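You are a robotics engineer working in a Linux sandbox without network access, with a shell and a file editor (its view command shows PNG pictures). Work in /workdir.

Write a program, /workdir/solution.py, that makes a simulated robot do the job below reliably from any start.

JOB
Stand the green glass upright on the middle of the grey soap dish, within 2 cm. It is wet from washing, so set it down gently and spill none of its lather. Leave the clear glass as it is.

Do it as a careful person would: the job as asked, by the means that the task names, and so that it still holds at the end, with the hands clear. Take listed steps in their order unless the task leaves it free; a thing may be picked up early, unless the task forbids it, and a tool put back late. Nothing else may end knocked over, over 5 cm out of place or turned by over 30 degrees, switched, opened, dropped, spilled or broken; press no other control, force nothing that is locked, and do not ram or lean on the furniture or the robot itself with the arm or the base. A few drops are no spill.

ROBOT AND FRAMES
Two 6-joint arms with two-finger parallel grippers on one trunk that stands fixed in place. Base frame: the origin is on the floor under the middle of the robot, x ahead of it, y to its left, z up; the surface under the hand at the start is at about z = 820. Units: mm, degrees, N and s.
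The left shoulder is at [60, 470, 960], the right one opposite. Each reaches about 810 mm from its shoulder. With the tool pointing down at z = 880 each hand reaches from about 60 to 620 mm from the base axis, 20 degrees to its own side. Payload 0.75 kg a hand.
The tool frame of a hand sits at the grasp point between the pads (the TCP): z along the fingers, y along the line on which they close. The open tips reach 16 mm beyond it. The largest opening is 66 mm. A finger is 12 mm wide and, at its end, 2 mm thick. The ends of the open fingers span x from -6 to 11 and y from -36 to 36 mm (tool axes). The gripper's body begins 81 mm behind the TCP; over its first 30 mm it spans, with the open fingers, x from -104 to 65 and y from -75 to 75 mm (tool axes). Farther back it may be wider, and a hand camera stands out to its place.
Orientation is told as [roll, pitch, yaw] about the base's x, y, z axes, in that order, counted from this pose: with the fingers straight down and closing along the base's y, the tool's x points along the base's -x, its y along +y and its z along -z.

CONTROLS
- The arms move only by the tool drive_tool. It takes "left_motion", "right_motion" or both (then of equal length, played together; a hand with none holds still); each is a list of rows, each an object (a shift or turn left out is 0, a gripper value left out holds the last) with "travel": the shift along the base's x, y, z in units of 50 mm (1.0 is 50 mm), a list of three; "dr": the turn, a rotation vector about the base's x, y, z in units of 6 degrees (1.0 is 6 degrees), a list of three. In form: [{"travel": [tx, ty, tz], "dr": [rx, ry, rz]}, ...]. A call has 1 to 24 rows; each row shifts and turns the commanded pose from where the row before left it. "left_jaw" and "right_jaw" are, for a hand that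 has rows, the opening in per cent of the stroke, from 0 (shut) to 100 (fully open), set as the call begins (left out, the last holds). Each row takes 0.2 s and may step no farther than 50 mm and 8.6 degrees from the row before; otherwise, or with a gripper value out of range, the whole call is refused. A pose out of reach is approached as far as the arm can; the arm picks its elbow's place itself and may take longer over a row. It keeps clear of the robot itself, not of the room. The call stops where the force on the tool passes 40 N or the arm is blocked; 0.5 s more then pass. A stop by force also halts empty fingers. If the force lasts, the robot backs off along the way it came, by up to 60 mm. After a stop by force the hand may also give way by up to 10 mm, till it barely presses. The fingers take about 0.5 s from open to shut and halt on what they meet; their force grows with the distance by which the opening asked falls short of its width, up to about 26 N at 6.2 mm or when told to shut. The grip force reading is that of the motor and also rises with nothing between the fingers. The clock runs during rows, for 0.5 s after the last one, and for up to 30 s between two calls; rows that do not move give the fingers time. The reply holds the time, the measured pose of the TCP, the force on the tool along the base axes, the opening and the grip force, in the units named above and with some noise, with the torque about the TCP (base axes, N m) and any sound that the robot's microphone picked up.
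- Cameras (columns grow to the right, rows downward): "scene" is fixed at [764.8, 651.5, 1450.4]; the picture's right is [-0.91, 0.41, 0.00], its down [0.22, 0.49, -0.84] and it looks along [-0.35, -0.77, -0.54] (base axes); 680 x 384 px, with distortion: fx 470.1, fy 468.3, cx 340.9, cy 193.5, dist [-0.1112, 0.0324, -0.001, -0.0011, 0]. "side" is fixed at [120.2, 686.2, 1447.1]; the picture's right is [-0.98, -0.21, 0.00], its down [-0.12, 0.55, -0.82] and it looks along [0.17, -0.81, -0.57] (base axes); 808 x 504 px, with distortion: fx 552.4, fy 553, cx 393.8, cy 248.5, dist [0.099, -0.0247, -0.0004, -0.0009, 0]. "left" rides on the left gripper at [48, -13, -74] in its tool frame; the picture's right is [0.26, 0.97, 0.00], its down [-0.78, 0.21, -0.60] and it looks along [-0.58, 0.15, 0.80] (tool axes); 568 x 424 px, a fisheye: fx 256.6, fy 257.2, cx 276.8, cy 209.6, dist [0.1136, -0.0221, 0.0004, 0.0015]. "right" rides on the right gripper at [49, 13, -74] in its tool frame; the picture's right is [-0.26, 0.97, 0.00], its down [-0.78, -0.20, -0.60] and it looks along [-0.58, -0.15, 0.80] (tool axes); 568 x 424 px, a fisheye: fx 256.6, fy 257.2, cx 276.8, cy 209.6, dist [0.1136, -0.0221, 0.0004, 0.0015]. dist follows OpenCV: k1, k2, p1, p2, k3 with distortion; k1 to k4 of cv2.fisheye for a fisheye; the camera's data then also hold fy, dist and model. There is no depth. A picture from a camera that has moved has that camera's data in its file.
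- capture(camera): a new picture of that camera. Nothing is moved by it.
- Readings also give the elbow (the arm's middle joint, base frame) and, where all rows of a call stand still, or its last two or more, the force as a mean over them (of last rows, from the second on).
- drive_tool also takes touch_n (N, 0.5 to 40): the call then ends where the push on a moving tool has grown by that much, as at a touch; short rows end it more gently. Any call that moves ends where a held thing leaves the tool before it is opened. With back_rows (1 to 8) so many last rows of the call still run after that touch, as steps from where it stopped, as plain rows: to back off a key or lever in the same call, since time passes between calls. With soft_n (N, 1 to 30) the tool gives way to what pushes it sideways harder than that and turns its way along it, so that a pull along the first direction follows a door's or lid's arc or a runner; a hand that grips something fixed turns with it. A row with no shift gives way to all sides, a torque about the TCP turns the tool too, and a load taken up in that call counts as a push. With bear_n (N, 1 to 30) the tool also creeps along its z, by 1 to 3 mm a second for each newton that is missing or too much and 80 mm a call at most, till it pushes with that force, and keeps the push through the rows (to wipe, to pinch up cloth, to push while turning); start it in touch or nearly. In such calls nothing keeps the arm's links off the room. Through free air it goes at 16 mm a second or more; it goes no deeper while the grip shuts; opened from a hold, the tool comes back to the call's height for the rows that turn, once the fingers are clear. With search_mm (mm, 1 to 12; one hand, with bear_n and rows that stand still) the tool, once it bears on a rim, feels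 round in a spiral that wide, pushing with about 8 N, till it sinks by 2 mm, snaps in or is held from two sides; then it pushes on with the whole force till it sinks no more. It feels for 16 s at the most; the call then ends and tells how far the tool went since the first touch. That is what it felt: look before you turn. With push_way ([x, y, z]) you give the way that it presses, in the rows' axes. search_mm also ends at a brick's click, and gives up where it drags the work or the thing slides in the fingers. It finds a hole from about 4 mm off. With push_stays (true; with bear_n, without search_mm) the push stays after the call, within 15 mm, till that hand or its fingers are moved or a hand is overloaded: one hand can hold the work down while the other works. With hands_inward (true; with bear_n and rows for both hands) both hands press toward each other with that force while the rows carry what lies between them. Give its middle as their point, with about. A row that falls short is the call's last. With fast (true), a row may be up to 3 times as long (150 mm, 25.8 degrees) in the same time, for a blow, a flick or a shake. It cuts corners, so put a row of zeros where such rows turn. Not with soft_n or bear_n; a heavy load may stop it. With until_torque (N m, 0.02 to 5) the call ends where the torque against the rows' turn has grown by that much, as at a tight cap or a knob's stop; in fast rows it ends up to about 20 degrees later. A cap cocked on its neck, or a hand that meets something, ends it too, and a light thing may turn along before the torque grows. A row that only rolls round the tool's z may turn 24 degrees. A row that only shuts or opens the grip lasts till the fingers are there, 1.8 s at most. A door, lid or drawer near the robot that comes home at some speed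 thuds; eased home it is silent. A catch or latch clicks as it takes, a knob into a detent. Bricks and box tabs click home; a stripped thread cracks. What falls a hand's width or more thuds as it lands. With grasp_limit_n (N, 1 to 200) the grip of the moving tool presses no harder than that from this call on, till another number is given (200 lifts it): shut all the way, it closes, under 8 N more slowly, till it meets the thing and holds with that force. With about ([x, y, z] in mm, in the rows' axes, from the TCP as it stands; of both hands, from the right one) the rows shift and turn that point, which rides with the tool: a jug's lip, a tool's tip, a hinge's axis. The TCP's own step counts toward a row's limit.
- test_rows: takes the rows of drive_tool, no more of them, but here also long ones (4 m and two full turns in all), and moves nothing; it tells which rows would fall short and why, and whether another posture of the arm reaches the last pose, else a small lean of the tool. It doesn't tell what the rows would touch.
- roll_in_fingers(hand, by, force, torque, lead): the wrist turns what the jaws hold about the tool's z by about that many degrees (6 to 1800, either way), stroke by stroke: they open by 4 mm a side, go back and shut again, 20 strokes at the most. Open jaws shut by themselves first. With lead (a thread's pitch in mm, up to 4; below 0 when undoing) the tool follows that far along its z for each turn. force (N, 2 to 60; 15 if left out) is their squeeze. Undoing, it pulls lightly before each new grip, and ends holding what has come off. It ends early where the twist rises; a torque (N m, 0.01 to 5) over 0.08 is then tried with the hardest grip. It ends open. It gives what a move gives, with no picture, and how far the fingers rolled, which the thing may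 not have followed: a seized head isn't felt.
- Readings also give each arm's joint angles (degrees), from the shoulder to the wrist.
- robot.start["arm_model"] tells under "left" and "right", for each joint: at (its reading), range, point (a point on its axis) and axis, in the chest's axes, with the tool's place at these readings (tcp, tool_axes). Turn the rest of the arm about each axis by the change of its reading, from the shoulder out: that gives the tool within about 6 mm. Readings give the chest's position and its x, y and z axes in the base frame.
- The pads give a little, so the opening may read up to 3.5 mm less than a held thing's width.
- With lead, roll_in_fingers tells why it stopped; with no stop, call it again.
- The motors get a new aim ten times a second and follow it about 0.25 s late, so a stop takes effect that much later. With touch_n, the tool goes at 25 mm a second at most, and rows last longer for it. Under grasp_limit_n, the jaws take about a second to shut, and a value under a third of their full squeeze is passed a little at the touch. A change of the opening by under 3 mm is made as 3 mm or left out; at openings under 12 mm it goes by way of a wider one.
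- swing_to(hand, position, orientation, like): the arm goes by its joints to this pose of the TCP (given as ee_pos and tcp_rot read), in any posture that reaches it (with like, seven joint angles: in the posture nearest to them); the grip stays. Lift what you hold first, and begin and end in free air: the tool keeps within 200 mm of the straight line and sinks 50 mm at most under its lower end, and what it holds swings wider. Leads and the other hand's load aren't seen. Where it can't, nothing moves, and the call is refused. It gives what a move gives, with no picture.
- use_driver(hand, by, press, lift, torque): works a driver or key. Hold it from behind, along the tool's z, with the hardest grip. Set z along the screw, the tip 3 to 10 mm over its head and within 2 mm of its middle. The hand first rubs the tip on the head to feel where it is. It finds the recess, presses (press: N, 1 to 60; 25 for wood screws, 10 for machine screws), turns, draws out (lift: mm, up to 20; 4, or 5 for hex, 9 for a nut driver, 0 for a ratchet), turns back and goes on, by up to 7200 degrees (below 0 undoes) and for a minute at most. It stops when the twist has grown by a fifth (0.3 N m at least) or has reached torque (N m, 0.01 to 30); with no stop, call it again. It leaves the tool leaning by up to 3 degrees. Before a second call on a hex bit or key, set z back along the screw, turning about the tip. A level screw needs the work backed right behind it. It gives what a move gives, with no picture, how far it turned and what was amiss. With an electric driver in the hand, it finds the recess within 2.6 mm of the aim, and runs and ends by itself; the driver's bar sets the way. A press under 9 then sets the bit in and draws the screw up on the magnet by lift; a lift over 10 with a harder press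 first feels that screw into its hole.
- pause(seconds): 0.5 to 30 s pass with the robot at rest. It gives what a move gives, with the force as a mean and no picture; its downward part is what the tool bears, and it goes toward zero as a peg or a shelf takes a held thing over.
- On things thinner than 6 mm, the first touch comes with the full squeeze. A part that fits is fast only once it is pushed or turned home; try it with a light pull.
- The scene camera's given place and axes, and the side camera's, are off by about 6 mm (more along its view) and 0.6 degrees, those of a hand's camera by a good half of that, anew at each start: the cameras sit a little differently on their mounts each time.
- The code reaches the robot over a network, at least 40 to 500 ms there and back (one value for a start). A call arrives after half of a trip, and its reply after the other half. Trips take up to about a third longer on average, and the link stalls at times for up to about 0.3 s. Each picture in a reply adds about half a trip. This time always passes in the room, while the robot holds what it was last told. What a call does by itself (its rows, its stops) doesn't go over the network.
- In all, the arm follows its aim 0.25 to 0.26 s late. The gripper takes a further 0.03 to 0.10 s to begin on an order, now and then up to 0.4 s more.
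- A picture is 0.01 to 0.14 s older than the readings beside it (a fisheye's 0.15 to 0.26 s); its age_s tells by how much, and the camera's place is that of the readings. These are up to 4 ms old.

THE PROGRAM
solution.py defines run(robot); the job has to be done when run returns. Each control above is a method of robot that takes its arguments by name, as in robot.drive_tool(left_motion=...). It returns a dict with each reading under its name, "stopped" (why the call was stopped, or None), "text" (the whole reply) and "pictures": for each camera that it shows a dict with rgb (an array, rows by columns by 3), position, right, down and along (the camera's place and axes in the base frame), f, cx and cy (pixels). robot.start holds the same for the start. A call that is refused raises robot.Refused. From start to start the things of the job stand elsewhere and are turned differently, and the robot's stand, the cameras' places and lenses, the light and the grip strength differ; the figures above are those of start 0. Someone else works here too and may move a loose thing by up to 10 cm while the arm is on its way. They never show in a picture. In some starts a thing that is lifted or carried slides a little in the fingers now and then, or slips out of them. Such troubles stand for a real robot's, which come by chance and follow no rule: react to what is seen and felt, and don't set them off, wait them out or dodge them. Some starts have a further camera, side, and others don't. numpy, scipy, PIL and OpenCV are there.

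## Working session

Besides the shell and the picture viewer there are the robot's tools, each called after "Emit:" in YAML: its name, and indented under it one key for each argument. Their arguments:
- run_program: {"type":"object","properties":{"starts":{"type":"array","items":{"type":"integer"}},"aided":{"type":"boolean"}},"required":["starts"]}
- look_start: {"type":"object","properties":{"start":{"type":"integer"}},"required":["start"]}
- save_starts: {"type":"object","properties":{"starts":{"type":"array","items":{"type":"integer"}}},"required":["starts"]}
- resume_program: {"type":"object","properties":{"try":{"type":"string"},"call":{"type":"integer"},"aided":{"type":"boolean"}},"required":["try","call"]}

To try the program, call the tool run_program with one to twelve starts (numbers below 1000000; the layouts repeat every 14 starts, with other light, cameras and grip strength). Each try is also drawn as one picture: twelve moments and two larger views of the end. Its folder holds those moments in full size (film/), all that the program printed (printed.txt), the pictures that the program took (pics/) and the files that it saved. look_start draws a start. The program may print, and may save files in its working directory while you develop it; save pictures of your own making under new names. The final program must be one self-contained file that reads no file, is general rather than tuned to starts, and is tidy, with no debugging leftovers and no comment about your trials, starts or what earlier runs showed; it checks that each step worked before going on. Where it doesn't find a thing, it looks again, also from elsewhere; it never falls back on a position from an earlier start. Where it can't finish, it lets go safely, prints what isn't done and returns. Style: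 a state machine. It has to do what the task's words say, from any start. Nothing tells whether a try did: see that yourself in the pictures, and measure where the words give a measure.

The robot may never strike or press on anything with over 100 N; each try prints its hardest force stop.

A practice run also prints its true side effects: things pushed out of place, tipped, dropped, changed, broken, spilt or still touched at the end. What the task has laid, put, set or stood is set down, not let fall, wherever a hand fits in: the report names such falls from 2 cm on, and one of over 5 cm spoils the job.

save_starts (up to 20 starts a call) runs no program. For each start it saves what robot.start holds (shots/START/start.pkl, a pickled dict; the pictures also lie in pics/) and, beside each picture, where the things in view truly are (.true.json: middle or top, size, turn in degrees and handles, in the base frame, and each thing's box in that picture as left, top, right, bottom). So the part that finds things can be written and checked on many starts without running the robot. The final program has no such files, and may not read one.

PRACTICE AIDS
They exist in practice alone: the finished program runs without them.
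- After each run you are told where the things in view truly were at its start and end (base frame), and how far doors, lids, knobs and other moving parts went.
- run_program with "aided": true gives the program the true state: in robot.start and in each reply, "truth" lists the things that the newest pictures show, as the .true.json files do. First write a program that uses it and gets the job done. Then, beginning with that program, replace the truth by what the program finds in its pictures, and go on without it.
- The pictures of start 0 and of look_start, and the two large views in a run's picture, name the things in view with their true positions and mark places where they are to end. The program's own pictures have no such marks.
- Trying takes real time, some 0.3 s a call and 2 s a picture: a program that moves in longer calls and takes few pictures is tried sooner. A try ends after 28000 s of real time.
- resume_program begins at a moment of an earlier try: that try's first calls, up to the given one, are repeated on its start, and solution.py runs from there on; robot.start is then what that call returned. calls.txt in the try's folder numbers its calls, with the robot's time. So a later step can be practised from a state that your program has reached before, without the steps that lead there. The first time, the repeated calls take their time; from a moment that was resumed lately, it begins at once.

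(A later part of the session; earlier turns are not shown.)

Emit:
run_program:
  starts: [1,3,7,6]
  aided: true

```text
start 1: the program ran to its end; ended at 76 s after 51 calls; force stops 0; side effects: none; picture: runs/015_start1/film.png
truly, at the start (base frame, mm): glass middle [686.0, -400.0, 857.0], turned 21.0 degrees; soap dish middle [320.0, 156.0, 832.0], turned 82.0 degrees; microfibre cloth middle [534.0, -427.0, 827.0], its own corners [[467.0, -348.0, 821.0], [465.0, -361.0, 823.0], [461.0, -359.0, 827.0], [472.0, -351.0, 831.0]], 27% lying open; white lid middle [585.0, 445.0, 1030.0], turned -60.0 degrees; water bottle middle [585.0, 445.0, 926.0], turned -60.0 degrees
truly, at the end (base frame, mm): glass middle [314.0, 151.0, 867.0], turned 66.0 degrees; soap dish middle [320.0, 156.0, 832.0], turned 83.0 degrees; white lid middle [585.0, 445.0, 1030.0], turned -60.0 degrees; water bottle middle [585.0, 445.0, 926.0], turned -60.0 degrees; microfibre cloth middle [534.0, -427.0, 827.0], its own corners [[467.0, -348.0, 821.0], [465.0, -361.0, 823.0], [461.0, -359.0, 827.0], [472.0, -351.0, 831.0]], 27% lying open; dish soap pump middle [673.0, 499.0, 991.0], slid to -0.0 (shut 0.0, open 15.0); top right drawer middle [431.0, 420.0, 664.0], slid to 0.0 (shut 0.0, open 380.0); notice card middle [477.0, -620.0, 820.0], turned -90.0 degrees
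truly, parts that move: dish soap pump slides from 0 (shut) to 15 (open) mm: -0 at the start, -0 to -0 on the way, -0 at the end; top right drawer slides from 0 (shut) to 380 (open) mm: 0 at the start, 0 to 0 on the way, 0 at the end; foam soap pump slides from 0 (shut) to 15 (open) mm: -0 at the start, -0 to -0 on the way, -0 at the end; socket lid turns from 0 (shut) to 100 (open) degrees: -0 at the start, -0 to -0 on the way, -0 at the end; tap lever turns from 0 (shut) to 25 (open) degrees: -0 at the start, -0 to -0 on the way, -0 at the end; temperature lever turns from -45 (shut) to 45 (open) degrees: -3 at the start, -3 to -3 on the way, -3 at the end; drain stopper turns from 0 (shut) to 90 (open) degrees: 90 at the start, 90 to 90 on the way, 90 at the end
The green glass stands on the soap dish, 8 mm from its middle.

start 3: the program ran to its end; ended at 95 s after 54 calls; force stops 0; side effects: none; picture: runs/015_start3/film.png
truly, at the start (base frame, mm): glass middle [710.0, -373.0, 857.0], turned 57.0 degrees; soap dish middle [340.0, 200.0, 832.0], turned 180.0 degrees; microfibre cloth middle [534.0, -427.0, 827.0], its own corners [[467.0, -348.0, 821.0], [465.0, -361.0, 823.0], [461.0, -359.0, 827.0], [472.0, -351.0, 831.0]], 27% lying open; white lid middle [585.0, 445.0, 1030.0], turned -60.0 degrees; water bottle middle [585.0, 445.0, 926.0], turned -60.0 degrees
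truly, at the end (base frame, mm): glass middle [344.0, 200.0, 867.0], turned 123.0 degrees; soap dish middle [340.0, 200.0, 832.0], turned 180.0 degrees; white lid middle [585.0, 445.0, 1030.0], turned -60.0 degrees; water bottle middle [585.0, 445.0, 926.0], turned -60.0 degrees; microfibre cloth middle [534.0, -427.0, 827.0], its own corners [[467.0, -348.0, 821.0], [465.0, -361.0, 823.0], [461.0, -359.0, 827.0], [472.0, -351.0, 831.0]], 27% lying open; dish soap pump middle [673.0, 499.0, 991.0], slid to -0.0 (shut 0.0, open 15.0); top right drawer middle [431.0, 420.0, 664.0], slid to 0.0 (shut 0.0, open 380.0); notice card middle [477.0, -620.0, 820.0], turned -90.0 degrees
truly, parts that move: dish soap pump slides from 0 (shut) to 15 (open) mm: -0 at the start, -0 to -0 on the way, -0 at the end; top right drawer slides from 0 (shut) to 380 (open) mm: 0 at the start, 0 to 0 on the way, 0 at the end; foam soap pump slides from 0 (shut) to 15 (open) mm: -0 at the start, -0 to -0 on the way, -0 at the end; socket lid turns from 0 (shut) to 100 (open) degrees: -0 at the start, -0 to -0 on the way, -0 at the end; tap lever turns from 0 (shut) to 25 (open) degrees: -0 at the start, -0 to -0 on the way, -0 at the end; temperature lever turns from -45 (shut) to 45 (open) degrees: -3 at the start, -3 to -3 on the way, -3 at the end; drain stopper turns from 0 (shut) to 90 (open) degrees: 90 at the start, 90 to 90 on the way, 90 at the end
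The green glass stands on the soap dish, 4 mm from its middle.

start 7: the program ran to its end; ended at 86 s after 53 calls; force stops 0; side effects: none; picture: runs/015_start7/film.png
truly, at the start (base frame, mm): glass middle [734.0, -397.0, 857.0], turned -80.0 degrees; soap dish middle [423.0, 261.0, 832.0], turned -18.0 degrees; microfibre cloth middle [584.0, -427.0, 827.0], its own corners [[517.0, -348.0, 821.0], [515.0, -361.0, 823.0], [511.0, -359.0, 827.0], [522.0, -351.0, 831.0]], 27% lying open
truly, at the end (base frame, mm): glass middle [428.0, 267.0, 867.0], turned -15.0 degrees; soap dish middle [423.0, 261.0, 832.0], turned -18.0 degrees; white lid middle [635.0, 445.0, 1030.0], turned -60.0 degrees; water bottle middle [635.0, 445.0, 926.0], turned -60.0 degrees; microfibre cloth middle [584.0, -427.0, 827.0], its own corners [[517.0, -348.0, 821.0], [515.0, -361.0, 823.0], [511.0, -359.0, 827.0], [522.0, -351.0, 831.0]], 27% lying open
truly, parts that move: drain stopper turns from 0 (shut) to 90 (open) degrees: 90 at the start, 90 to 90 on the way, 90 at the end; tap lever turns from 0 (shut) to 25 (open) degrees: -0 at the start, -0 to -0 on the way, -0 at the end; temperature lever turns from -45 (shut) to 45 (open) degrees: -3 at the start, -3 to -3 on the way, -3 at the end; foam soap pump slides from 0 (shut) to 15 (open) mm: -0 at the start, -0 to -0 on the way, -0 at the end; socket lid turns from 0 (shut) to 100 (open) degrees: -0 at the start, -0 to -0 on the way, -0 at the end; top right drawer slides from 0 (shut) to 380 (open) mm: 0 at the start, 0 to 0 on the way, 0 at the end; dish soap pump slides from 0 (shut) to 15 (open) mm: -0 at the start, -0 to -0 on the way, -0 at the end; brown hair clip wing turns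 from 0 (shut) to 50 (open) degrees: -0 at the start, -0 to -0 on the way, -0 at the end
The green glass stands on the soap dish, 7 mm from its middle.

start 6: the program ran to its end; ended at 85 s after 61 calls; force stops 0; side effects: none; picture: runs/015_start6/film.png
truly, at the start (base frame, mm): glass middle [786.0, -393.0, 857.0], turned -138.0 degrees; soap dish middle [422.0, 159.0, 832.0], turned -126.0 degrees; microfibre cloth middle [534.0, -427.0, 827.0], its own corners [[467.0, -348.0, 821.0], [465.0, -361.0, 823.0], [461.0, -359.0, 827.0], [472.0, -351.0, 831.0]], 27% lying open; white lid middle [585.0, 445.0, 1030.0], turned -60.0 degrees; water bottle middle [585.0, 445.0, 926.0], turned -60.0 degrees
truly, at the end (base frame, mm): glass middle [819.0, -385.0, 857.0], turned -138.0 degrees; soap dish middle [422.0, 159.0, 832.0], turned -126.0 degrees; white lid middle [585.0, 445.0, 1030.0], turned -60.0 degrees; water bottle middle [585.0, 445.0, 926.0], turned -60.0 degrees; microfibre cloth middle [534.0, -427.0, 827.0], its own corners [[467.0, -348.0, 821.0], [465.0, -361.0, 823.0], [461.0, -359.0, 827.0], [472.0, -351.0, 831.0]], 27% lying open; dish soap pump middle [673.0, 499.0, 991.0], slid to -0.0 (shut 0.0, open 15.0); notice card middle [477.0, -620.0, 820.0], turned -90.0 degrees
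truly, parts that move: dish soap pump slides from 0 (shut) to 15 (open) mm: -0 at the start, -0 to -0 on the way, -0 at the end; tap lever turns from 0 (shut) to 25 (open) degrees: -0 at the start, -0 to -0 on the way, -0 at the end; drain stopper turns from 0 (shut) to 90 (open) degrees: 90 at the start, 90 to 90 on the way, 90 at the end; temperature lever turns from -45 (shut) to 45 (open) degrees: -3 at the start, -3 to -3 on the way, -3 at the end; foam soap pump slides from 0 (shut) to 15 (open) mm: -0 at the start, -0 to -0 on the way, -0 at the end; socket lid turns from 0 (shut) to 100 (open) degrees: -0 at the start, -0 to -0 on the way, -0 at the end; top right drawer slides from 0 (shut) to 380 (open) mm: 0 at the start, 0 to 0 on the way, 0 at the end; brown hair clip wing turns from 0 (shut) to 50 (open) degrees: -0 at the start, -0 to -0 on the way, -0 at the end
Not done: the green glass isn't known to stand on the soap dish, as the green glass or the soap dish can't be found.
```

```bash
cd /workdir/work; cat ../runs/015_start6/trace.txt | cut -c1-150 | head -70
```

```text
   0.0 SURVEY
   0.0 PLAN
   3.7 APPROACH right [ 309.2 -173.3 1060.7] w 66.1 tilt 40 elbow 83
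  11.4   cap 4 right  TRUE glass [786.0, -393.0, 857.0] tilt 0 TRUE dish [422.0, 159.0, 832.0]
  11.4    glass q0.85 mid [ 785.4 -393.9  843.4] axis [ 2.  -2.2] d [  0.7  -1.3 -13.7]
  11.4 STRADDLE right [ 705.  -384.6  926.7] w 36.1 tilt 40 elbow 65
  15.9   cap 8 right  TRUE glass [819.0, -385.0, 857.0] tilt 0 TRUE dish [422.0, 159.0, 832.0]
  15.9    glass q0.34 NONE
  18.7 APPROACH right [ 708.  -384.8  926.2] w 36.1 tilt 40 elbow 67
  19.9   cap 12 right  TRUE glass [819.0, -385.0, 857.0] tilt 0 TRUE dish [422.0, 159.0, 832.0]
  19.9    glass q0.70 mid [ 818.2 -385.2  841.8] axis [ 2.5 -2.4] d [33.2  8.6 -1.6]
  19.9 PLAN right [ 707.5 -384.9  928.2] w 36.1 tilt 40 elbow 66
  19.9 SEARCH right [ 707.5 -384.9  928.2] w 36.1 tilt 40 elbow 66
  28.0 SURVEY right [ 294.5 -294.1 1088.1] w 66.1 tilt 40 elbow 100
  28.0   cap 17 scene  TRUE glass [819.0, -385.0, 857.0] tilt 0 TRUE dish [422.0, 159.0, 832.0]
  28.0   cap 18 right  TRUE glass [819.0, -385.0, 857.0] tilt 0 TRUE dish [422.0, 159.0, 832.0]
  28.0   cap 19 left  TRUE glass [819.0, -385.0, 857.0] tilt 0 TRUE dish [422.0, 159.0, 832.0]
  28.0   cap 20 side  TRUE glass [819.0, -385.0, 857.0] tilt 0 TRUE dish [422.0, 159.0, 832.0]
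  28.0 PLAN right [ 294.5 -294.5 1087.9] w 66.1 tilt 40 elbow 100
  28.0 SEARCH right [ 294.5 -294.5 1087.9] w 66.1 tilt 40 elbow 100
  35.8 SURVEY right [ 472.4 -257.6 1087.4] w 66.1 tilt 40 elbow 50
  35.8   cap 23 scene  TRUE glass [819.0, -385.0, 857.0] tilt 0 TRUE dish [422.0, 159.0, 832.0]
  35.8   cap 24 right  TRUE glass [819.0, -385.0, 857.0] tilt 0 TRUE dish [422.0, 159.0, 832.0]
  35.8   cap 25 left  TRUE glass [819.0, -385.0, 857.0] tilt 0 TRUE dish [422.0, 159.0, 832.0]
  35.8   cap 26 side  TRUE glass [819.0, -385.0, 857.0] tilt 0 TRUE dish [422.0, 159.0, 832.0]
  35.8 PLAN right [ 472.7 -258.2 1087.4] w 66.1 tilt 40 elbow 50
  35.8 SEARCH right [ 472.7 -258.2 1087.4] w 66.1 tilt 40 elbow 50
  42.7 SURVEY right [ 279.6 -140.  1085.8] w 66.1 tilt 40 elbow 76
  42.7   cap 29 scene  TRUE glass [819.0, -385.0, 857.0] tilt 0 TRUE dish [422.0, 159.0, 832.0]
  42.7   cap 30 right  TRUE glass [819.0, -385.0, 857.0] tilt 0 TRUE dish [422.0, 159.0, 832.0]
  42.7   cap 31 left  TRUE glass [819.0, -385.0, 857.0] tilt 0 TRUE dish [422.0, 159.0, 832.0]
  42.7   cap 32 side  TRUE glass [819.0, -385.0, 857.0] tilt 0 TRUE dish [422.0, 159.0, 832.0]
  42.7 PLAN right [ 279.9 -140.5 1085.8] w 66.1 tilt 40 elbow 76
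  42.7 SEARCH right [ 279.9 -140.5 1085.8] w 66.1 tilt 40 elbow 76
  50.4 SURVEY right [ 398.5 -420.2 1132.1] w 66.1 tilt 40 elbow 78
  50.4   cap 35 scene  TRUE glass [819.0, -385.0, 857.0] tilt 0 TRUE dish [422.0, 159.0, 832.0]
  50.4   cap 36 right  TRUE glass [819.0, -385.0, 857.0] tilt 0 TRUE dish [422.0, 159.0, 832.0]
  50.4   cap 37 left  TRUE glass [819.0, -385.0, 857.0] tilt 0 TRUE dish [422.0, 159.0, 832.0]
  50.4   cap 38 side  TRUE glass [819.0, -385.0, 857.0] tilt 0 TRUE dish [422.0, 159.0, 832.0]
  50.4 PLAN right [ 398.6 -420.7 1132.3] w 66.1 tilt 40 elbow 78
  50.4 SEARCH right [ 398.6 -420.7 1132.3] w 66.1 tilt 40 elbow 78
  56.5 SURVEY right [ 301.  -301.5 1081.8] w 66.1 tilt 40 elbow 100
  56.5   cap 41 scene  TRUE glass [819.0, -385.0, 857.0] tilt 0 TRUE dish [422.0, 159.0, 832.0]
  56.5   cap 42 right  TRUE glass [819.0, -385.0, 857.0] tilt 0 TRUE dish [422.0, 159.0, 832.0]
  56.5   cap 43 left  TRUE glass [819.0, -385.0, 857.0] tilt 0 TRUE dish [422.0, 159.0, 832.0]
  56.5   cap 44 side  TRUE glass [819.0, -385.0, 857.0] tilt 0 TRUE dish [422.0, 159.0, 832.0]
  56.5 PLAN right [ 301.1 -301.8 1082. ] w 66.1 tilt 40 elbow 100
  56.5 SEARCH right [ 301.1 -301.8 1082. ] w 66.1 tilt 40 elbow 100
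  64.2 SURVEY right [ 471.2 -257.1 1088.9] w 66.1 tilt 40 elbow 50
  64.2   cap 47 scene  TRUE glass [819.0, -385.0, 857.0] tilt 0 TRUE dish [422.0, 159.0, 832.0]
  64.2   cap 48 right  TRUE glass [819.0, -385.0, 857.0] tilt 0 TRUE dish [422.0, 159.0, 832.0]
  64.2   cap 49 left  TRUE glass [819.0, -385.0, 857.0] tilt 0 TRUE dish [422.0, 159.0, 832.0]
  64.2   cap 50 side  TRUE glass [819.0, -385.0, 857.0] tilt 0 TRUE dish [422.0, 159.0, 832.0]
  64.2 PLAN right [ 471.5 -257.3 1088.8] w 66.1 tilt 40 elbow 50
  64.2 SEARCH right [ 471.5 -257.3 1088.8] w 66.1 tilt 40 elbow 50
  71.2 SURVEY right [ 280.2 -140.8 1084.8] w 66.1 tilt 40 elbow 77
  71.2   cap 53 scene  TRUE glass [819.0, -385.0, 857.0] tilt 0 TRUE dish [422.0, 159.0, 832.0]
  71.2   cap 54 right  TRUE glass [819.0, -385.0, 857.0] tilt 0 TRUE dish [422.0, 159.0, 832.0]
  71.2   cap 55 left  TRUE glass [819.0, -385.0, 857.0] tilt 0 TRUE dish [422.0, 159.0, 832.0]
  71.2   cap 56 side  TRUE glass [819.0, -385.0, 857.0] tilt 0 TRUE dish [422.0, 159.0, 832.0]
  71.2 PLAN right [ 280.4 -141.1 1085.1] w 66.1 tilt 40 elbow 77
  71.2 SEARCH right [ 280.4 -141.1 1085.1] w 66.1 tilt 40 elbow 77
  78.7 SURVEY right [ 397.6 -422.3 1131.9] w 66.1 tilt 40 elbow 78
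  78.7   cap 59 scene  TRUE glass [819.0, -385.0, 857.0] tilt 0 TRUE dish [422.0, 159.0, 832.0]
  78.7   cap 60 right  TRUE glass [819.0, -385.0, 857.0] tilt 0 TRUE dish [422.0, 159.0, 832.0]
  78.7   cap 61 left  TRUE glass [819.0, -385.0, 857.0] tilt 0 TRUE dish [422.0, 159.0, 832.0]
  78.7   cap 62 side  TRUE glass [819.0, -385.0, 857.0] tilt 0 TRUE dish [422.0, 159.0, 832.0]
  78.7 PLAN right [ 397.9 -422.7 1132.1] w 66.1 tilt 40 elbow 78
  78.7 SEARCH right [ 397.9 -422.7 1132.1] w 66.1 tilt 40 elbow 78
  78.7 GIVE_UP right [ 397.9 -422.7 1132.1] w 66.1 tilt 40 elbow 78
```

View /workdir/runs/015_start6/film.png

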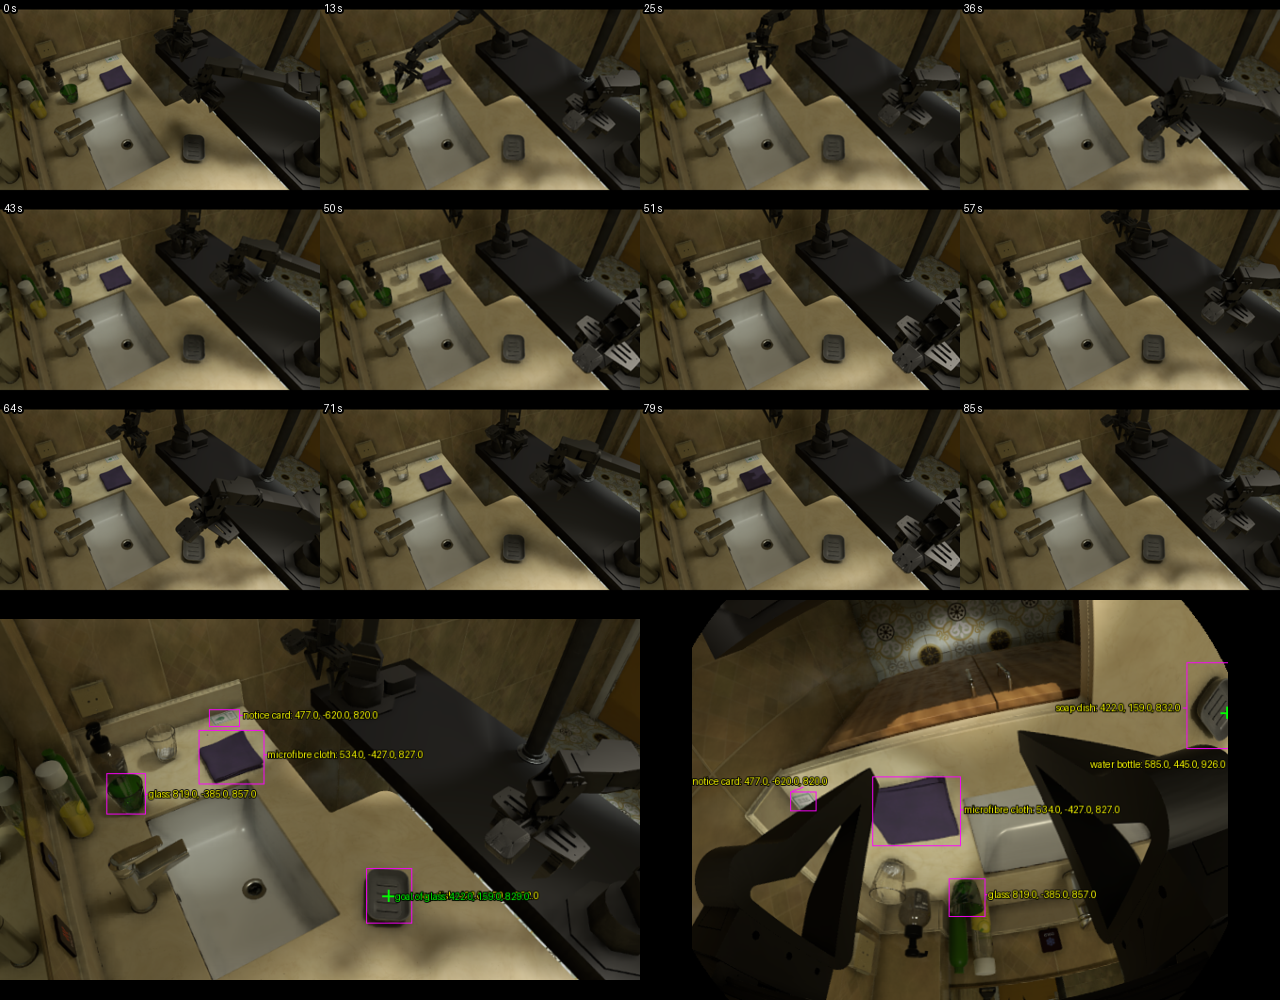

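```bash
cd /workdir/work; for s in 3 7; do cat ../runs/015_start$s/trace.txt | sed 's/TRUE dish.*//' | cut -c1-140 ; done; python rep.py 015_start7 all 0.7
```

```text
   0.0 SURVEY
   0.0 PLAN
   3.9 APPROACH right [ 378.4 -242.4 1048.9] w 66.0 tilt 10 elbow 84
   7.9   cap 3 right  TRUE glass [710.0, -373.0, 857.0] tilt 0 
   7.9    glass q0.93 mid [ 708.1 -374.1  851.1] axis [ 1.1 -0.6] d [ 0.8 13.4 -5.9]
   7.9 PLAN right [ 649.3 -385.8  946.1] w 36.0 tilt 10 elbow 47
   7.9 APPROACH right [ 649.3 -385.8  946.1] w 36.0 tilt 15 elbow 47
  10.1   cap 6 right  TRUE glass [710.0, -373.0, 857.0] tilt 0 
  10.1    glass q0.93 mid [ 707.9 -373.9  850.1] axis [ 1.1 -0.8] d [-0.2  0.1 -1. ]
  10.1 STRADDLE right [ 649.7 -368.3  949.4] w 36.0 tilt 15 elbow 54
  15.0   cap 10 right  TRUE glass [710.0, -373.0, 857.0] tilt 0 
  15.0    glass q0.85 mid [ 709.9 -374.9  851.4] axis [ 1.4 -0.5] d [ 2.2 -0.9  1.3]
  18.0 GRIP right [ 677.8 -357.5  866.4] w 36.0 tilt 15 elbow 50
  20.4 LIFT right [ 676.7 -358.2  864.7] w 4.8 tilt 15 elbow 50
  20.4    held [  5.   41.4 -14. ] [ 14.7  13.1 -53.8]
  23.2   cap 16 right  TRUE glass [694.0, -374.0, 897.0] tilt 5 
  23.2    glass q0.60 mid [ 699.2 -382.1  885.6] axis [4.6 3.5] d [ 5.3 -2.1 -0.8]
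  23.2 CARRY right [ 663.3 -360.   902. ] w 4.8 tilt 15 elbow 51
  29.8   cap 19 right  TRUE glass [372.0, 1.0, 900.0] tilt 9 
  29.8    glass q0.73 mid [370.5  -5.4 898.9] axis [ 4.6 -9.6] d [-6.6 -2.9 -7.8]
  29.8 ALIGN right [339.1 -21.8 921.5] w 3.6 tilt 15 elbow 86
  29.8    goal [380. -10. 820.] held [ 2.5 38.1 -6.5] [  6.7  13.5 -55.3] off [  8.1  -2.8 -41.2]
  32.5 LOWER right [346.2 -23.6 920.4] w 3.6 tilt 15 elbow 79
  32.5    goal [380. -10. 820.] held [ 2.5 38.1 -6.5] [  6.7  13.5 -55.3] off [  1.   -1.  -40.1]
  41.6 RELEASE right [346.9 -23.2 880.2] w 3.6 tilt 15 elbow 83
  41.6    off [-0.3  1.4 -0.1]
  46.8 PLAN right [334.3 -40.3 970.3] w 36.8 tilt 15 elbow 80
  51.2 APPROACH left [ 299.6  311.1 1066.9] w 66.0 tilt 0 elbow 104
  54.4   cap 34 left  TRUE glass [383.0, -2.0, 857.0] tilt 0 
  54.4    glass q0.92 mid [387.6  -1.2 852.9] axis [-2.1 -0.4] d [ 5.9  8.9 -4.2]
  54.4 STRADDLE left [347.7  37.3 943.9] w 36.0 tilt 0 elbow 74
  59.2   cap 38 left  TRUE glass [383.0, -2.0, 857.0] tilt 0 
  59.2    glass q0.94 mid [384.3  -3.2 853.3] axis [-1.3 -0.6] d [-2.8 -2.2  0.4]
  62.5 GRIP left [367.3  27.7 867.5] w 36.0 tilt 0 elbow 78
  64.9 LIFT left [367.   28.1 867.4] w 3.2 tilt 0 elbow 77
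  64.9    held [  4.2 -39.2 -15.9] [  1.  -11.8 -56.1]
  67.5   cap 44 left  TRUE glass [382.0, -3.0, 901.0] tilt 3 
  67.5    glass q0.82 mid [380.2  -1.1 899.2] axis [-1.   1.7] d [-2.7  2.7  4.6]
  67.5 CARRY left [366.1  28.9 909.3] w 3.2 tilt 0 elbow 73
  67.5 SIGHT left [366.1  28.9 909.3] w 3.2 tilt 0 elbow 73
  70.8   cap 47 left  TRUE glass [409.0, 109.0, 905.0] tilt 3 
  70.8    glass q0.80 mid [407.8 110.2 904.2] axis [-2.4  1.2] d [ 0.2 -0.1 -0.3]
  70.8    dish [339.9 199.1 840.3] share 0.68
  70.8 ALIGN left [388.4 137.8 914.6] w 3.2 tilt 0 elbow 94
  70.8    goal [339.9 199.1 829. ] held [  4.9 -36.5 -20.8] [ -0.3  -8.9 -56.6] off [-68.6  89.3 -37.7]
  76.8 LOWER left [320.4 225.9 914.1] w 3.2 tilt 0 elbow 120
  76.8    goal [339.9 199.1 829. ] held [  4.9 -36.5 -20.8] [ -0.3  -8.9 -56.6] off [ -0.5   1.2 -37.1]
  84.5 RELEASE left [321.  227.4 876.9] w 3.2 tilt 0 elbow 123
  84.5    off [ 1.1  0.3 -0.1]
  89.7 VERIFY left [310.2 236.  971.5] w 36.0 tilt 0 elbow 117
  91.4   cap 63 left  TRUE glass [344.0, 200.0, 867.0] tilt 0 
  91.4    glass q0.77 mid [352.  206.  862.1] axis [-2.4 -0.9] d [10.   4.1 -3.9]
  91.4    dish [349.3 206.3 834.3] share 0.47
  91.4 FINISH left [ 284.2  245.4 1048.7] w 66.0 tilt 0 elbow 110
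  95.3 END
   0.0 SURVEY
   0.0 PLAN
   3.8 APPROACH right [ 361.2 -211.8 1029.2] w 65.9 tilt 25 elbow 86
  11.8   cap 4 right  TRUE glass [734.0, -397.0, 857.0] tilt 0 
  11.8    glass q0.89 mid [ 733.1 -396.5  852.2] axis [-1.1  3.2] d [-5.7 11.6 -4.8]
  11.8 STRADDLE right [ 668.8 -394.5  938.4] w 35.9 tilt 25 elbow 59
  15.8   cap 8 right  TRUE glass [733.0, -397.0, 858.0] tilt 1 
  15.8    glass q0.83 mid [ 732.1 -391.7  852.9] axis [-0.9  3.2] d [-0.9  4.8  0.7]
  17.1 GRIP right [ 703.1 -366.2  867.2] w 36.2 tilt 25 elbow 52
  19.3 LIFT right [ 704.3 -366.1  867.3] w 8.1 tilt 25 elbow 52
  19.3    held [  9.9  40.7 -12.6] [ 25.    8.9 -50.8]
  21.6   cap 13 right  TRUE glass [721.0, -397.0, 897.0] tilt 5 
  21.6    glass q0.81 mid [ 719.  -391.8  894.2] axis [-3.7  5.4] d [-8.9  0.5  2.6]
  21.6 CARRY right [ 696.8 -365.4  905.9] w 7.6 tilt 25 elbow 49
  27.6   cap 16 right  TRUE glass [380.0, -8.0, 910.0] tilt 4 
  27.6    glass q0.78 mid [377.   -4.3 904.4] axis [-5.4  0.1] d [-0.3 -0.2  0. ]
  27.6 ALIGN right [343.   -3.3 916.9] w 7.6 tilt 25 elbow 87
  27.6    goal [380.   0. 820.] held [  5.9  34.4 -18.8] [ 24.    4.8 -51.8] off [  4.3   2.8 -46.7]
  29.1 LOWER right [347.7  -0.1 912.8] w 7.6 tilt 25 elbow 84
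  29.1    goal [380.   0. 820.] held [  5.9  34.4 -18.8] [ 24.    4.8 -51.8] off [ -0.4  -0.4 -42.6]
  37.6 RELEASE right [347.2   2.3 865.6] w 7.6 tilt 25 elbow 88
  37.6    off [-0.1  2.8 -4.6]
  42.1 PLAN right [334.9 -34.1 952.7] w 36.5 tilt 25 elbow 92
  46.4 APPROACH left [ 298.   313.4 1069.3] w 65.9 tilt 0 elbow 104
  49.4   cap 32 left  TRUE glass [386.0, -1.0, 857.0] tilt 0 
  49.4    glass q0.90 mid [386.9  -0.2 850.1] axis [-1.2 -0.6] d [ 8.3 -2.4 -2.7]
  49.4 STRADDLE left [343.   50.4 935.4] w 35.9 tilt 0 elbow 80
  53.4   cap 36 left  TRUE glass [386.0, -1.0, 857.0] tilt 0 
  53.4    glass q0.91 mid [385.9  -0.7 850.2] axis [-0.7 -0.9] d [-0.6 -0.7  0.1]
  54.7 GRIP left [366.8  31.6 862.5] w 35.9 tilt 0 elbow 78
  57.4 LIFT left [368.   31.1 863. ] w 2.7 tilt 0 elbow 78
  57.4    held [  3.1 -42.  -17.8] [  1.  -11.7 -56.1]
  60.0   cap 41 left  TRUE glass [386.0, 0.0, 905.0] tilt 3 
  60.0    glass q0.80 mid [383.7   2.2 901.2] axis [-0.7  1.8] d [-2.9  5.6  4.1]
  60.0 CARRY left [367.4  30.6 909.2] w 2.7 tilt 0 elbow 74
  60.0 SIGHT left [367.4  30.6 909.2] w 2.7 tilt 0 elbow 74
  63.7   cap 44 left  TRUE glass [508.0, 195.0, 906.0] tilt 3 
  63.7    glass q0.79 mid [506.2 195.2 901.9] axis [-2.2  0.1] d [ 1.2 -0.7 -1.1]
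  63.7    dish [422.9 264.5 839.1] share 0.66
  63.7 ALIGN left [478.5 215.3 911.2] w 2.7 tilt 0 elbow 88
  63.7    goal [422.9 264.5 829. ] held [  2.3 -37.8 -21.7] [ -0.2  -9.2 -56.5] off [-84.3  69.7 -35.4]
  68.6 LOWER left [393.8 283.5 909.3] w 2.7 tilt 0 elbow 114
  68.6    goal [422.9 264.5 829. ] held [  2.3 -37.8 -21.7] [ -0.2  -9.2 -56.5] off [  0.3   1.5 -33.4]
  75.8 RELEASE left [396.1 286.2 873.2] w 2.7 tilt 0 elbow 118
  75.8    off [ 2.   1.2 -2.7]
  80.7 VERIFY left [382.9 293.4 967.5] w 36.7 tilt 0 elbow 113
  82.3   cap 61 left  TRUE glass [428.0, 267.0, 867.0] tilt 0 
  82.3    glass q0.79 mid [428.6 268.5 860.7] axis [-1.6 -1.5] d [ 3.9 -0.1 -3. ]
  82.3    dish [424.4 263.6 833.1] share 0.60
  82.3 FINISH left [ 356.6  295.6 1046.1] w 65.6 tilt 0 elbow 105
  85.7 END
11
```

View /workdir/work/o.png

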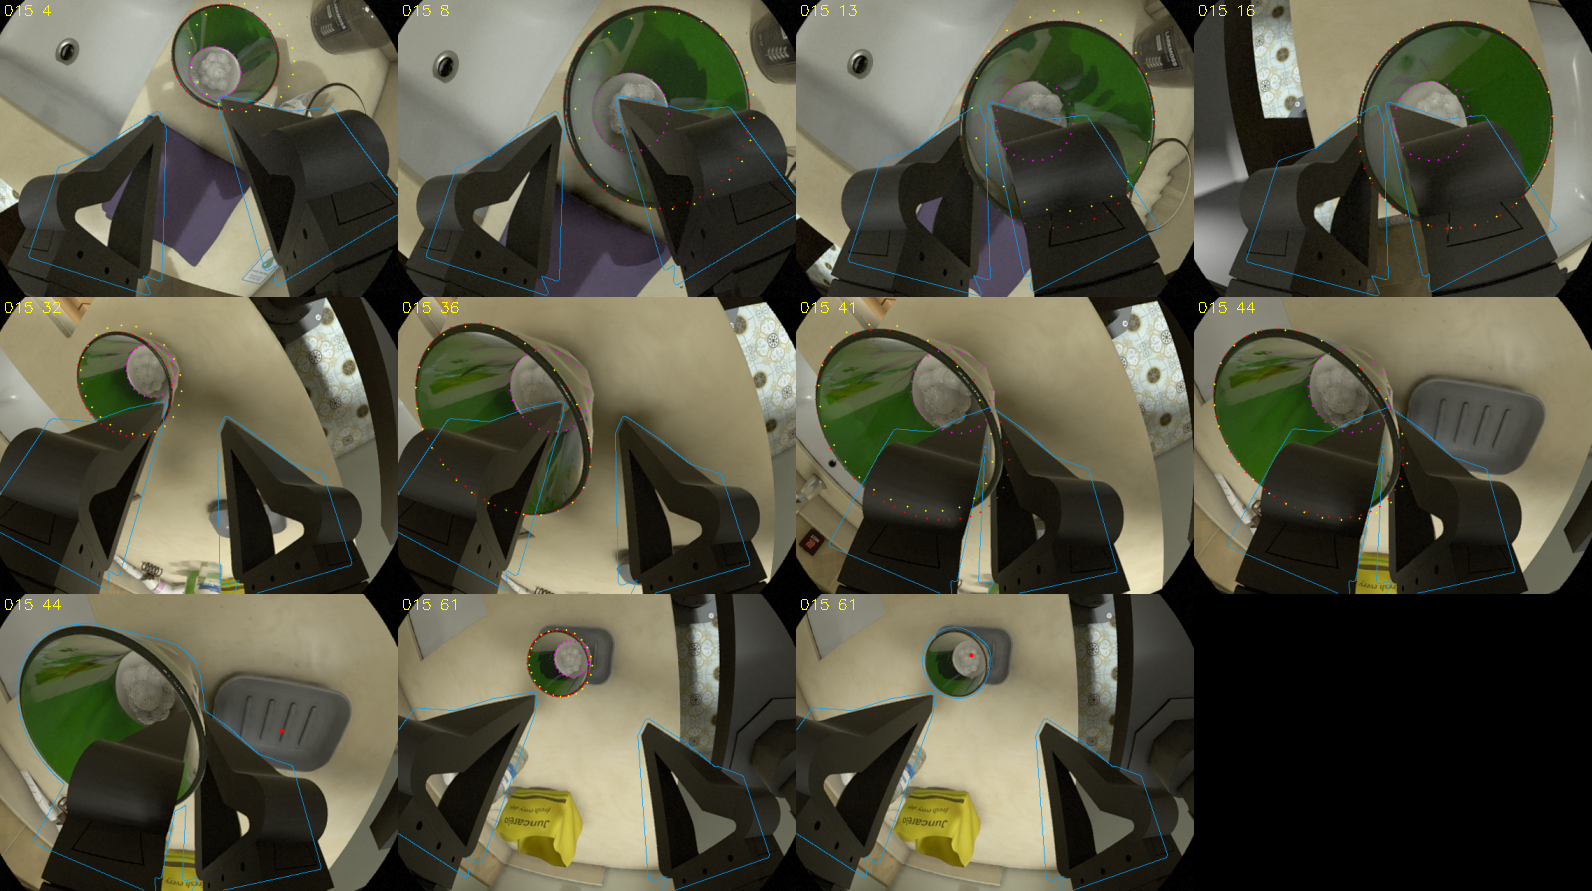

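Emit:
run_program:
  starts: [9,13,20,34]
  aided: true

```text
start 9: the program ran to its end; ended at 97 s after 54 calls; force stops 0; side effects: none; picture: runs/016_start9/film.png
truly, at the start (base frame, mm): glass middle [761.0, -399.0, 857.0], turned 164.0 degrees; soap dish middle [424.0, 213.0, 832.0], turned 16.0 degrees; microfibre cloth middle [584.0, -427.0, 827.0], its own corners [[517.0, -348.0, 821.0], [515.0, -361.0, 823.0], [511.0, -359.0, 827.0], [522.0, -351.0, 831.0]], 27% lying open
truly, at the end (base frame, mm): glass middle [434.0, 217.0, 867.0], turned -121.0 degrees; soap dish middle [424.0, 213.0, 832.0], turned 16.0 degrees; white lid middle [635.0, 445.0, 1030.0], turned -60.0 degrees; water bottle middle [635.0, 445.0, 926.0], turned -60.0 degrees; microfibre cloth middle [584.0, -427.0, 827.0], its own corners [[517.0, -348.0, 821.0], [515.0, -361.0, 823.0], [511.0, -359.0, 827.0], [522.0, -351.0, 831.0]], 27% lying open
truly, parts that move: drain stopper turns from 0 (shut) to 90 (open) degrees: 90 at the start, 90 to 90 on the way, 90 at the end; tap lever turns from 0 (shut) to 25 (open) degrees: -0 at the start, -0 to -0 on the way, -0 at the end; temperature lever turns from -45 (shut) to 45 (open) degrees: -3 at the start, -3 to -3 on the way, -3 at the end; foam soap pump slides from 0 (shut) to 15 (open) mm: -0 at the start, -0 to -0 on the way, -0 at the end; socket lid turns from 0 (shut) to 100 (open) degrees: -0 at the start, -0 to -0 on the way, -0 at the end; top right drawer slides from 0 (shut) to 380 (open) mm: 0 at the start, 0 to 0 on the way, 0 at the end; dish soap pump slides from 0 (shut) to 15 (open) mm: -0 at the start, -0 to -0 on the way, -0 at the end
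The green glass stands on the soap dish, 10 mm from its middle.

start 13: the program ran to its end; ended at 172 s after 104 calls; force stops 0; side effects: none; picture: runs/016_start13/film.png
truly, at the start (base frame, mm): glass middle [761.0, -395.0, 857.0], turned -89.0 degrees; soap dish middle [367.0, 212.0, 832.0], turned 107.0 degrees; white lid middle [585.0, 445.0, 1030.0], turned -60.0 degrees; microfibre cloth middle [534.0, -427.0, 827.0], its own corners [[467.0, -348.0, 821.0], [465.0, -361.0, 823.0], [461.0, -359.0, 827.0], [472.0, -351.0, 831.0]], 27% lying open; water bottle middle [585.0, 445.0, 926.0], turned -60.0 degrees
truly, at the end (base frame, mm): glass middle [696.0, -382.0, 857.0], turned -49.0 degrees; soap dish middle [367.0, 212.0, 832.0], turned 107.0 degrees; white lid middle [585.0, 445.0, 1030.0], turned -60.0 degrees; water bottle middle [585.0, 445.0, 926.0], turned -60.0 degrees; dish soap pump middle [673.0, 499.0, 991.0], slid to -0.0 (shut 0.0, open 15.0); top right drawer middle [431.0, 420.0, 664.0], slid to 0.0 (shut 0.0, open 380.0)
truly, parts that move: dish soap pump slides from 0 (shut) to 15 (open) mm: -0 at the start, -0 to -0 on the way, -0 at the end; top right drawer slides from 0 (shut) to 380 (open) mm: 0 at the start, 0 to 0 on the way, 0 at the end; tap lever turns from 0 (shut) to 25 (open) degrees: -0 at the start, -0 to -0 on the way, -0 at the end; drain stopper turns from 0 (shut) to 90 (open) degrees: 90 at the start, 90 to 90 on the way, 90 at the end; temperature lever turns from -45 (shut) to 45 (open) degrees: -3 at the start, -3 to -3 on the way, -3 at the end; foam soap pump slides from 0 (shut) to 15 (open) mm: -0 at the start, -0 to -0 on the way, -0 at the end; socket lid turns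 from 0 (shut) to 100 (open) degrees: -0 at the start, -0 to -0 on the way, -0 at the end; brown hair clip wing turns from 0 (shut) to 50 (open) degrees: -0 at the start, -0 to -0 on the way, -0 at the end
ALIGN was stopped: stopped in row 1 (right hand): the held thing left the tool; the commanded pose is now the measured one
CARRY was stopped: stopped in row 4 (right hand): the held thing left the tool; the commanded pose is now the measured one
Not done: the green glass isn't known to stand on the soap dish, as the step APPROACH failed again and again.

start 20: the program ran to its end; ended at 98 s after 61 calls; force stops 0; side effects: none; picture: runs/016_start20/film.png
truly, at the start (base frame, mm): glass middle [786.0, -393.0, 857.0], turned -138.0 degrees; soap dish middle [422.0, 159.0, 832.0], turned -126.0 degrees; microfibre cloth middle [534.0, -427.0, 827.0], its own corners [[467.0, -348.0, 821.0], [465.0, -361.0, 823.0], [461.0, -359.0, 827.0], [472.0, -351.0, 831.0]], 27% lying open; white lid middle [585.0, 445.0, 1030.0], turned -60.0 degrees; water bottle middle [585.0, 445.0, 926.0], turned -60.0 degrees
truly, at the end (base frame, mm): glass middle [818.0, -386.0, 857.0], turned -138.0 degrees; soap dish middle [422.0, 159.0, 832.0], turned -126.0 degrees; white lid middle [585.0, 445.0, 1030.0], turned -60.0 degrees; water bottle middle [585.0, 445.0, 926.0], turned -60.0 degrees; microfibre cloth middle [534.0, -427.0, 827.0], its own corners [[467.0, -348.0, 821.0], [465.0, -361.0, 823.0], [461.0, -359.0, 827.0], [472.0, -351.0, 831.0]], 27% lying open; dish soap pump middle [673.0, 499.0, 991.0], slid to -0.0 (shut 0.0, open 15.0); notice card middle [477.0, -620.0, 820.0], turned -90.0 degrees
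truly, parts that move: dish soap pump slides from 0 (shut) to 15 (open) mm: -0 at the start, -0 to -0 on the way, -0 at the end; tap lever turns from 0 (shut) to 25 (open) degrees: -0 at the start, -0 to -0 on the way, -0 at the end; temperature lever turns from -45 (shut) to 45 (open) degrees: -3 at the start, -3 to -3 on the way, -3 at the end; drain stopper turns from 0 (shut) to 90 (open) degrees: 90 at the start, 90 to 90 on the way, 90 at the end; foam soap pump slides from 0 (shut) to 15 (open) mm: -0 at the start, -0 to -0 on the way, -0 at the end; socket lid turns from 0 (shut) to 100 (open) degrees: -0 at the start, -0 to -0 on the way, -0 at the end; top right drawer slides from 0 (shut) to 380 (open) mm: 0 at the start, 0 to 0 on the way, 0 at the end; brown hair clip wing turns from 0 (shut) to 50 (open) degrees: -0 at the start, -0 to -0 on the way, -0 at the end
Not done: the green glass isn't known to stand on the soap dish, as the green glass or the soap dish can't be found.

start 34: the program ran to its end; ended at 82 s after 60 calls; force stops 0; side effects: none; picture: runs/016_start34/film.png
truly, at the start (base frame, mm): glass middle [786.0, -393.0, 857.0], turned -138.0 degrees; soap dish middle [422.0, 159.0, 832.0], turned -126.0 degrees; microfibre cloth middle [534.0, -427.0, 827.0], its own corners [[467.0, -348.0, 821.0], [465.0, -361.0, 823.0], [461.0, -359.0, 827.0], [472.0, -351.0, 831.0]], 27% lying open; white lid middle [585.0, 445.0, 1030.0], turned -60.0 degrees
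truly, at the end (base frame, mm): glass middle [819.0, -385.0, 857.0], turned -138.0 degrees; soap dish middle [422.0, 159.0, 832.0], turned -126.0 degrees; white lid middle [585.0, 445.0, 1030.0], turned -60.0 degrees; water bottle middle [585.0, 445.0, 926.0], turned -60.0 degrees; microfibre cloth middle [534.0, -427.0, 827.0], its own corners [[467.0, -348.0, 821.0], [465.0, -361.0, 823.0], [461.0, -359.0, 827.0], [472.0, -351.0, 831.0]], 27% lying open; dish soap pump middle [673.0, 499.0, 991.0], slid to -0.0 (shut 0.0, open 15.0); top right drawer middle [431.0, 420.0, 664.0], slid to 0.0 (shut 0.0, open 380.0); notice card middle [477.0, -620.0, 820.0], turned -90.0 degrees
truly, parts that move: dish soap pump slides from 0 (shut) to 15 (open) mm: -0 at the start, -0 to -0 on the way, -0 at the end; top right drawer slides from 0 (shut) to 380 (open) mm: 0 at the start, 0 to 0 on the way, 0 at the end; tap lever turns from 0 (shut) to 25 (open) degrees: -0 at the start, -0 to -0 on the way, -0 at the end; temperature lever turns from -45 (shut) to 45 (open) degrees: -3 at the start, -3 to -3 on the way, -3 at the end; drain stopper turns from 0 (shut) to 90 (open) degrees: 90 at the start, 90 to 90 on the way, 90 at the end; foam soap pump slides from 0 (shut) to 15 (open) mm: -0 at the start, -0 to -0 on the way, -0 at the end; socket lid turns from 0 (shut) to 100 (open) degrees: -0 at the start, -0 to -0 on the way, -0 at the end; brown hair clip wing turns from 0 (shut) to 50 (open) degrees: -0 at the start, -0 to -0 on the way, -0 at the end
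Not done: the green glass isn't known to stand on the soap dish, as the green glass or the soap dish can't be found.
```

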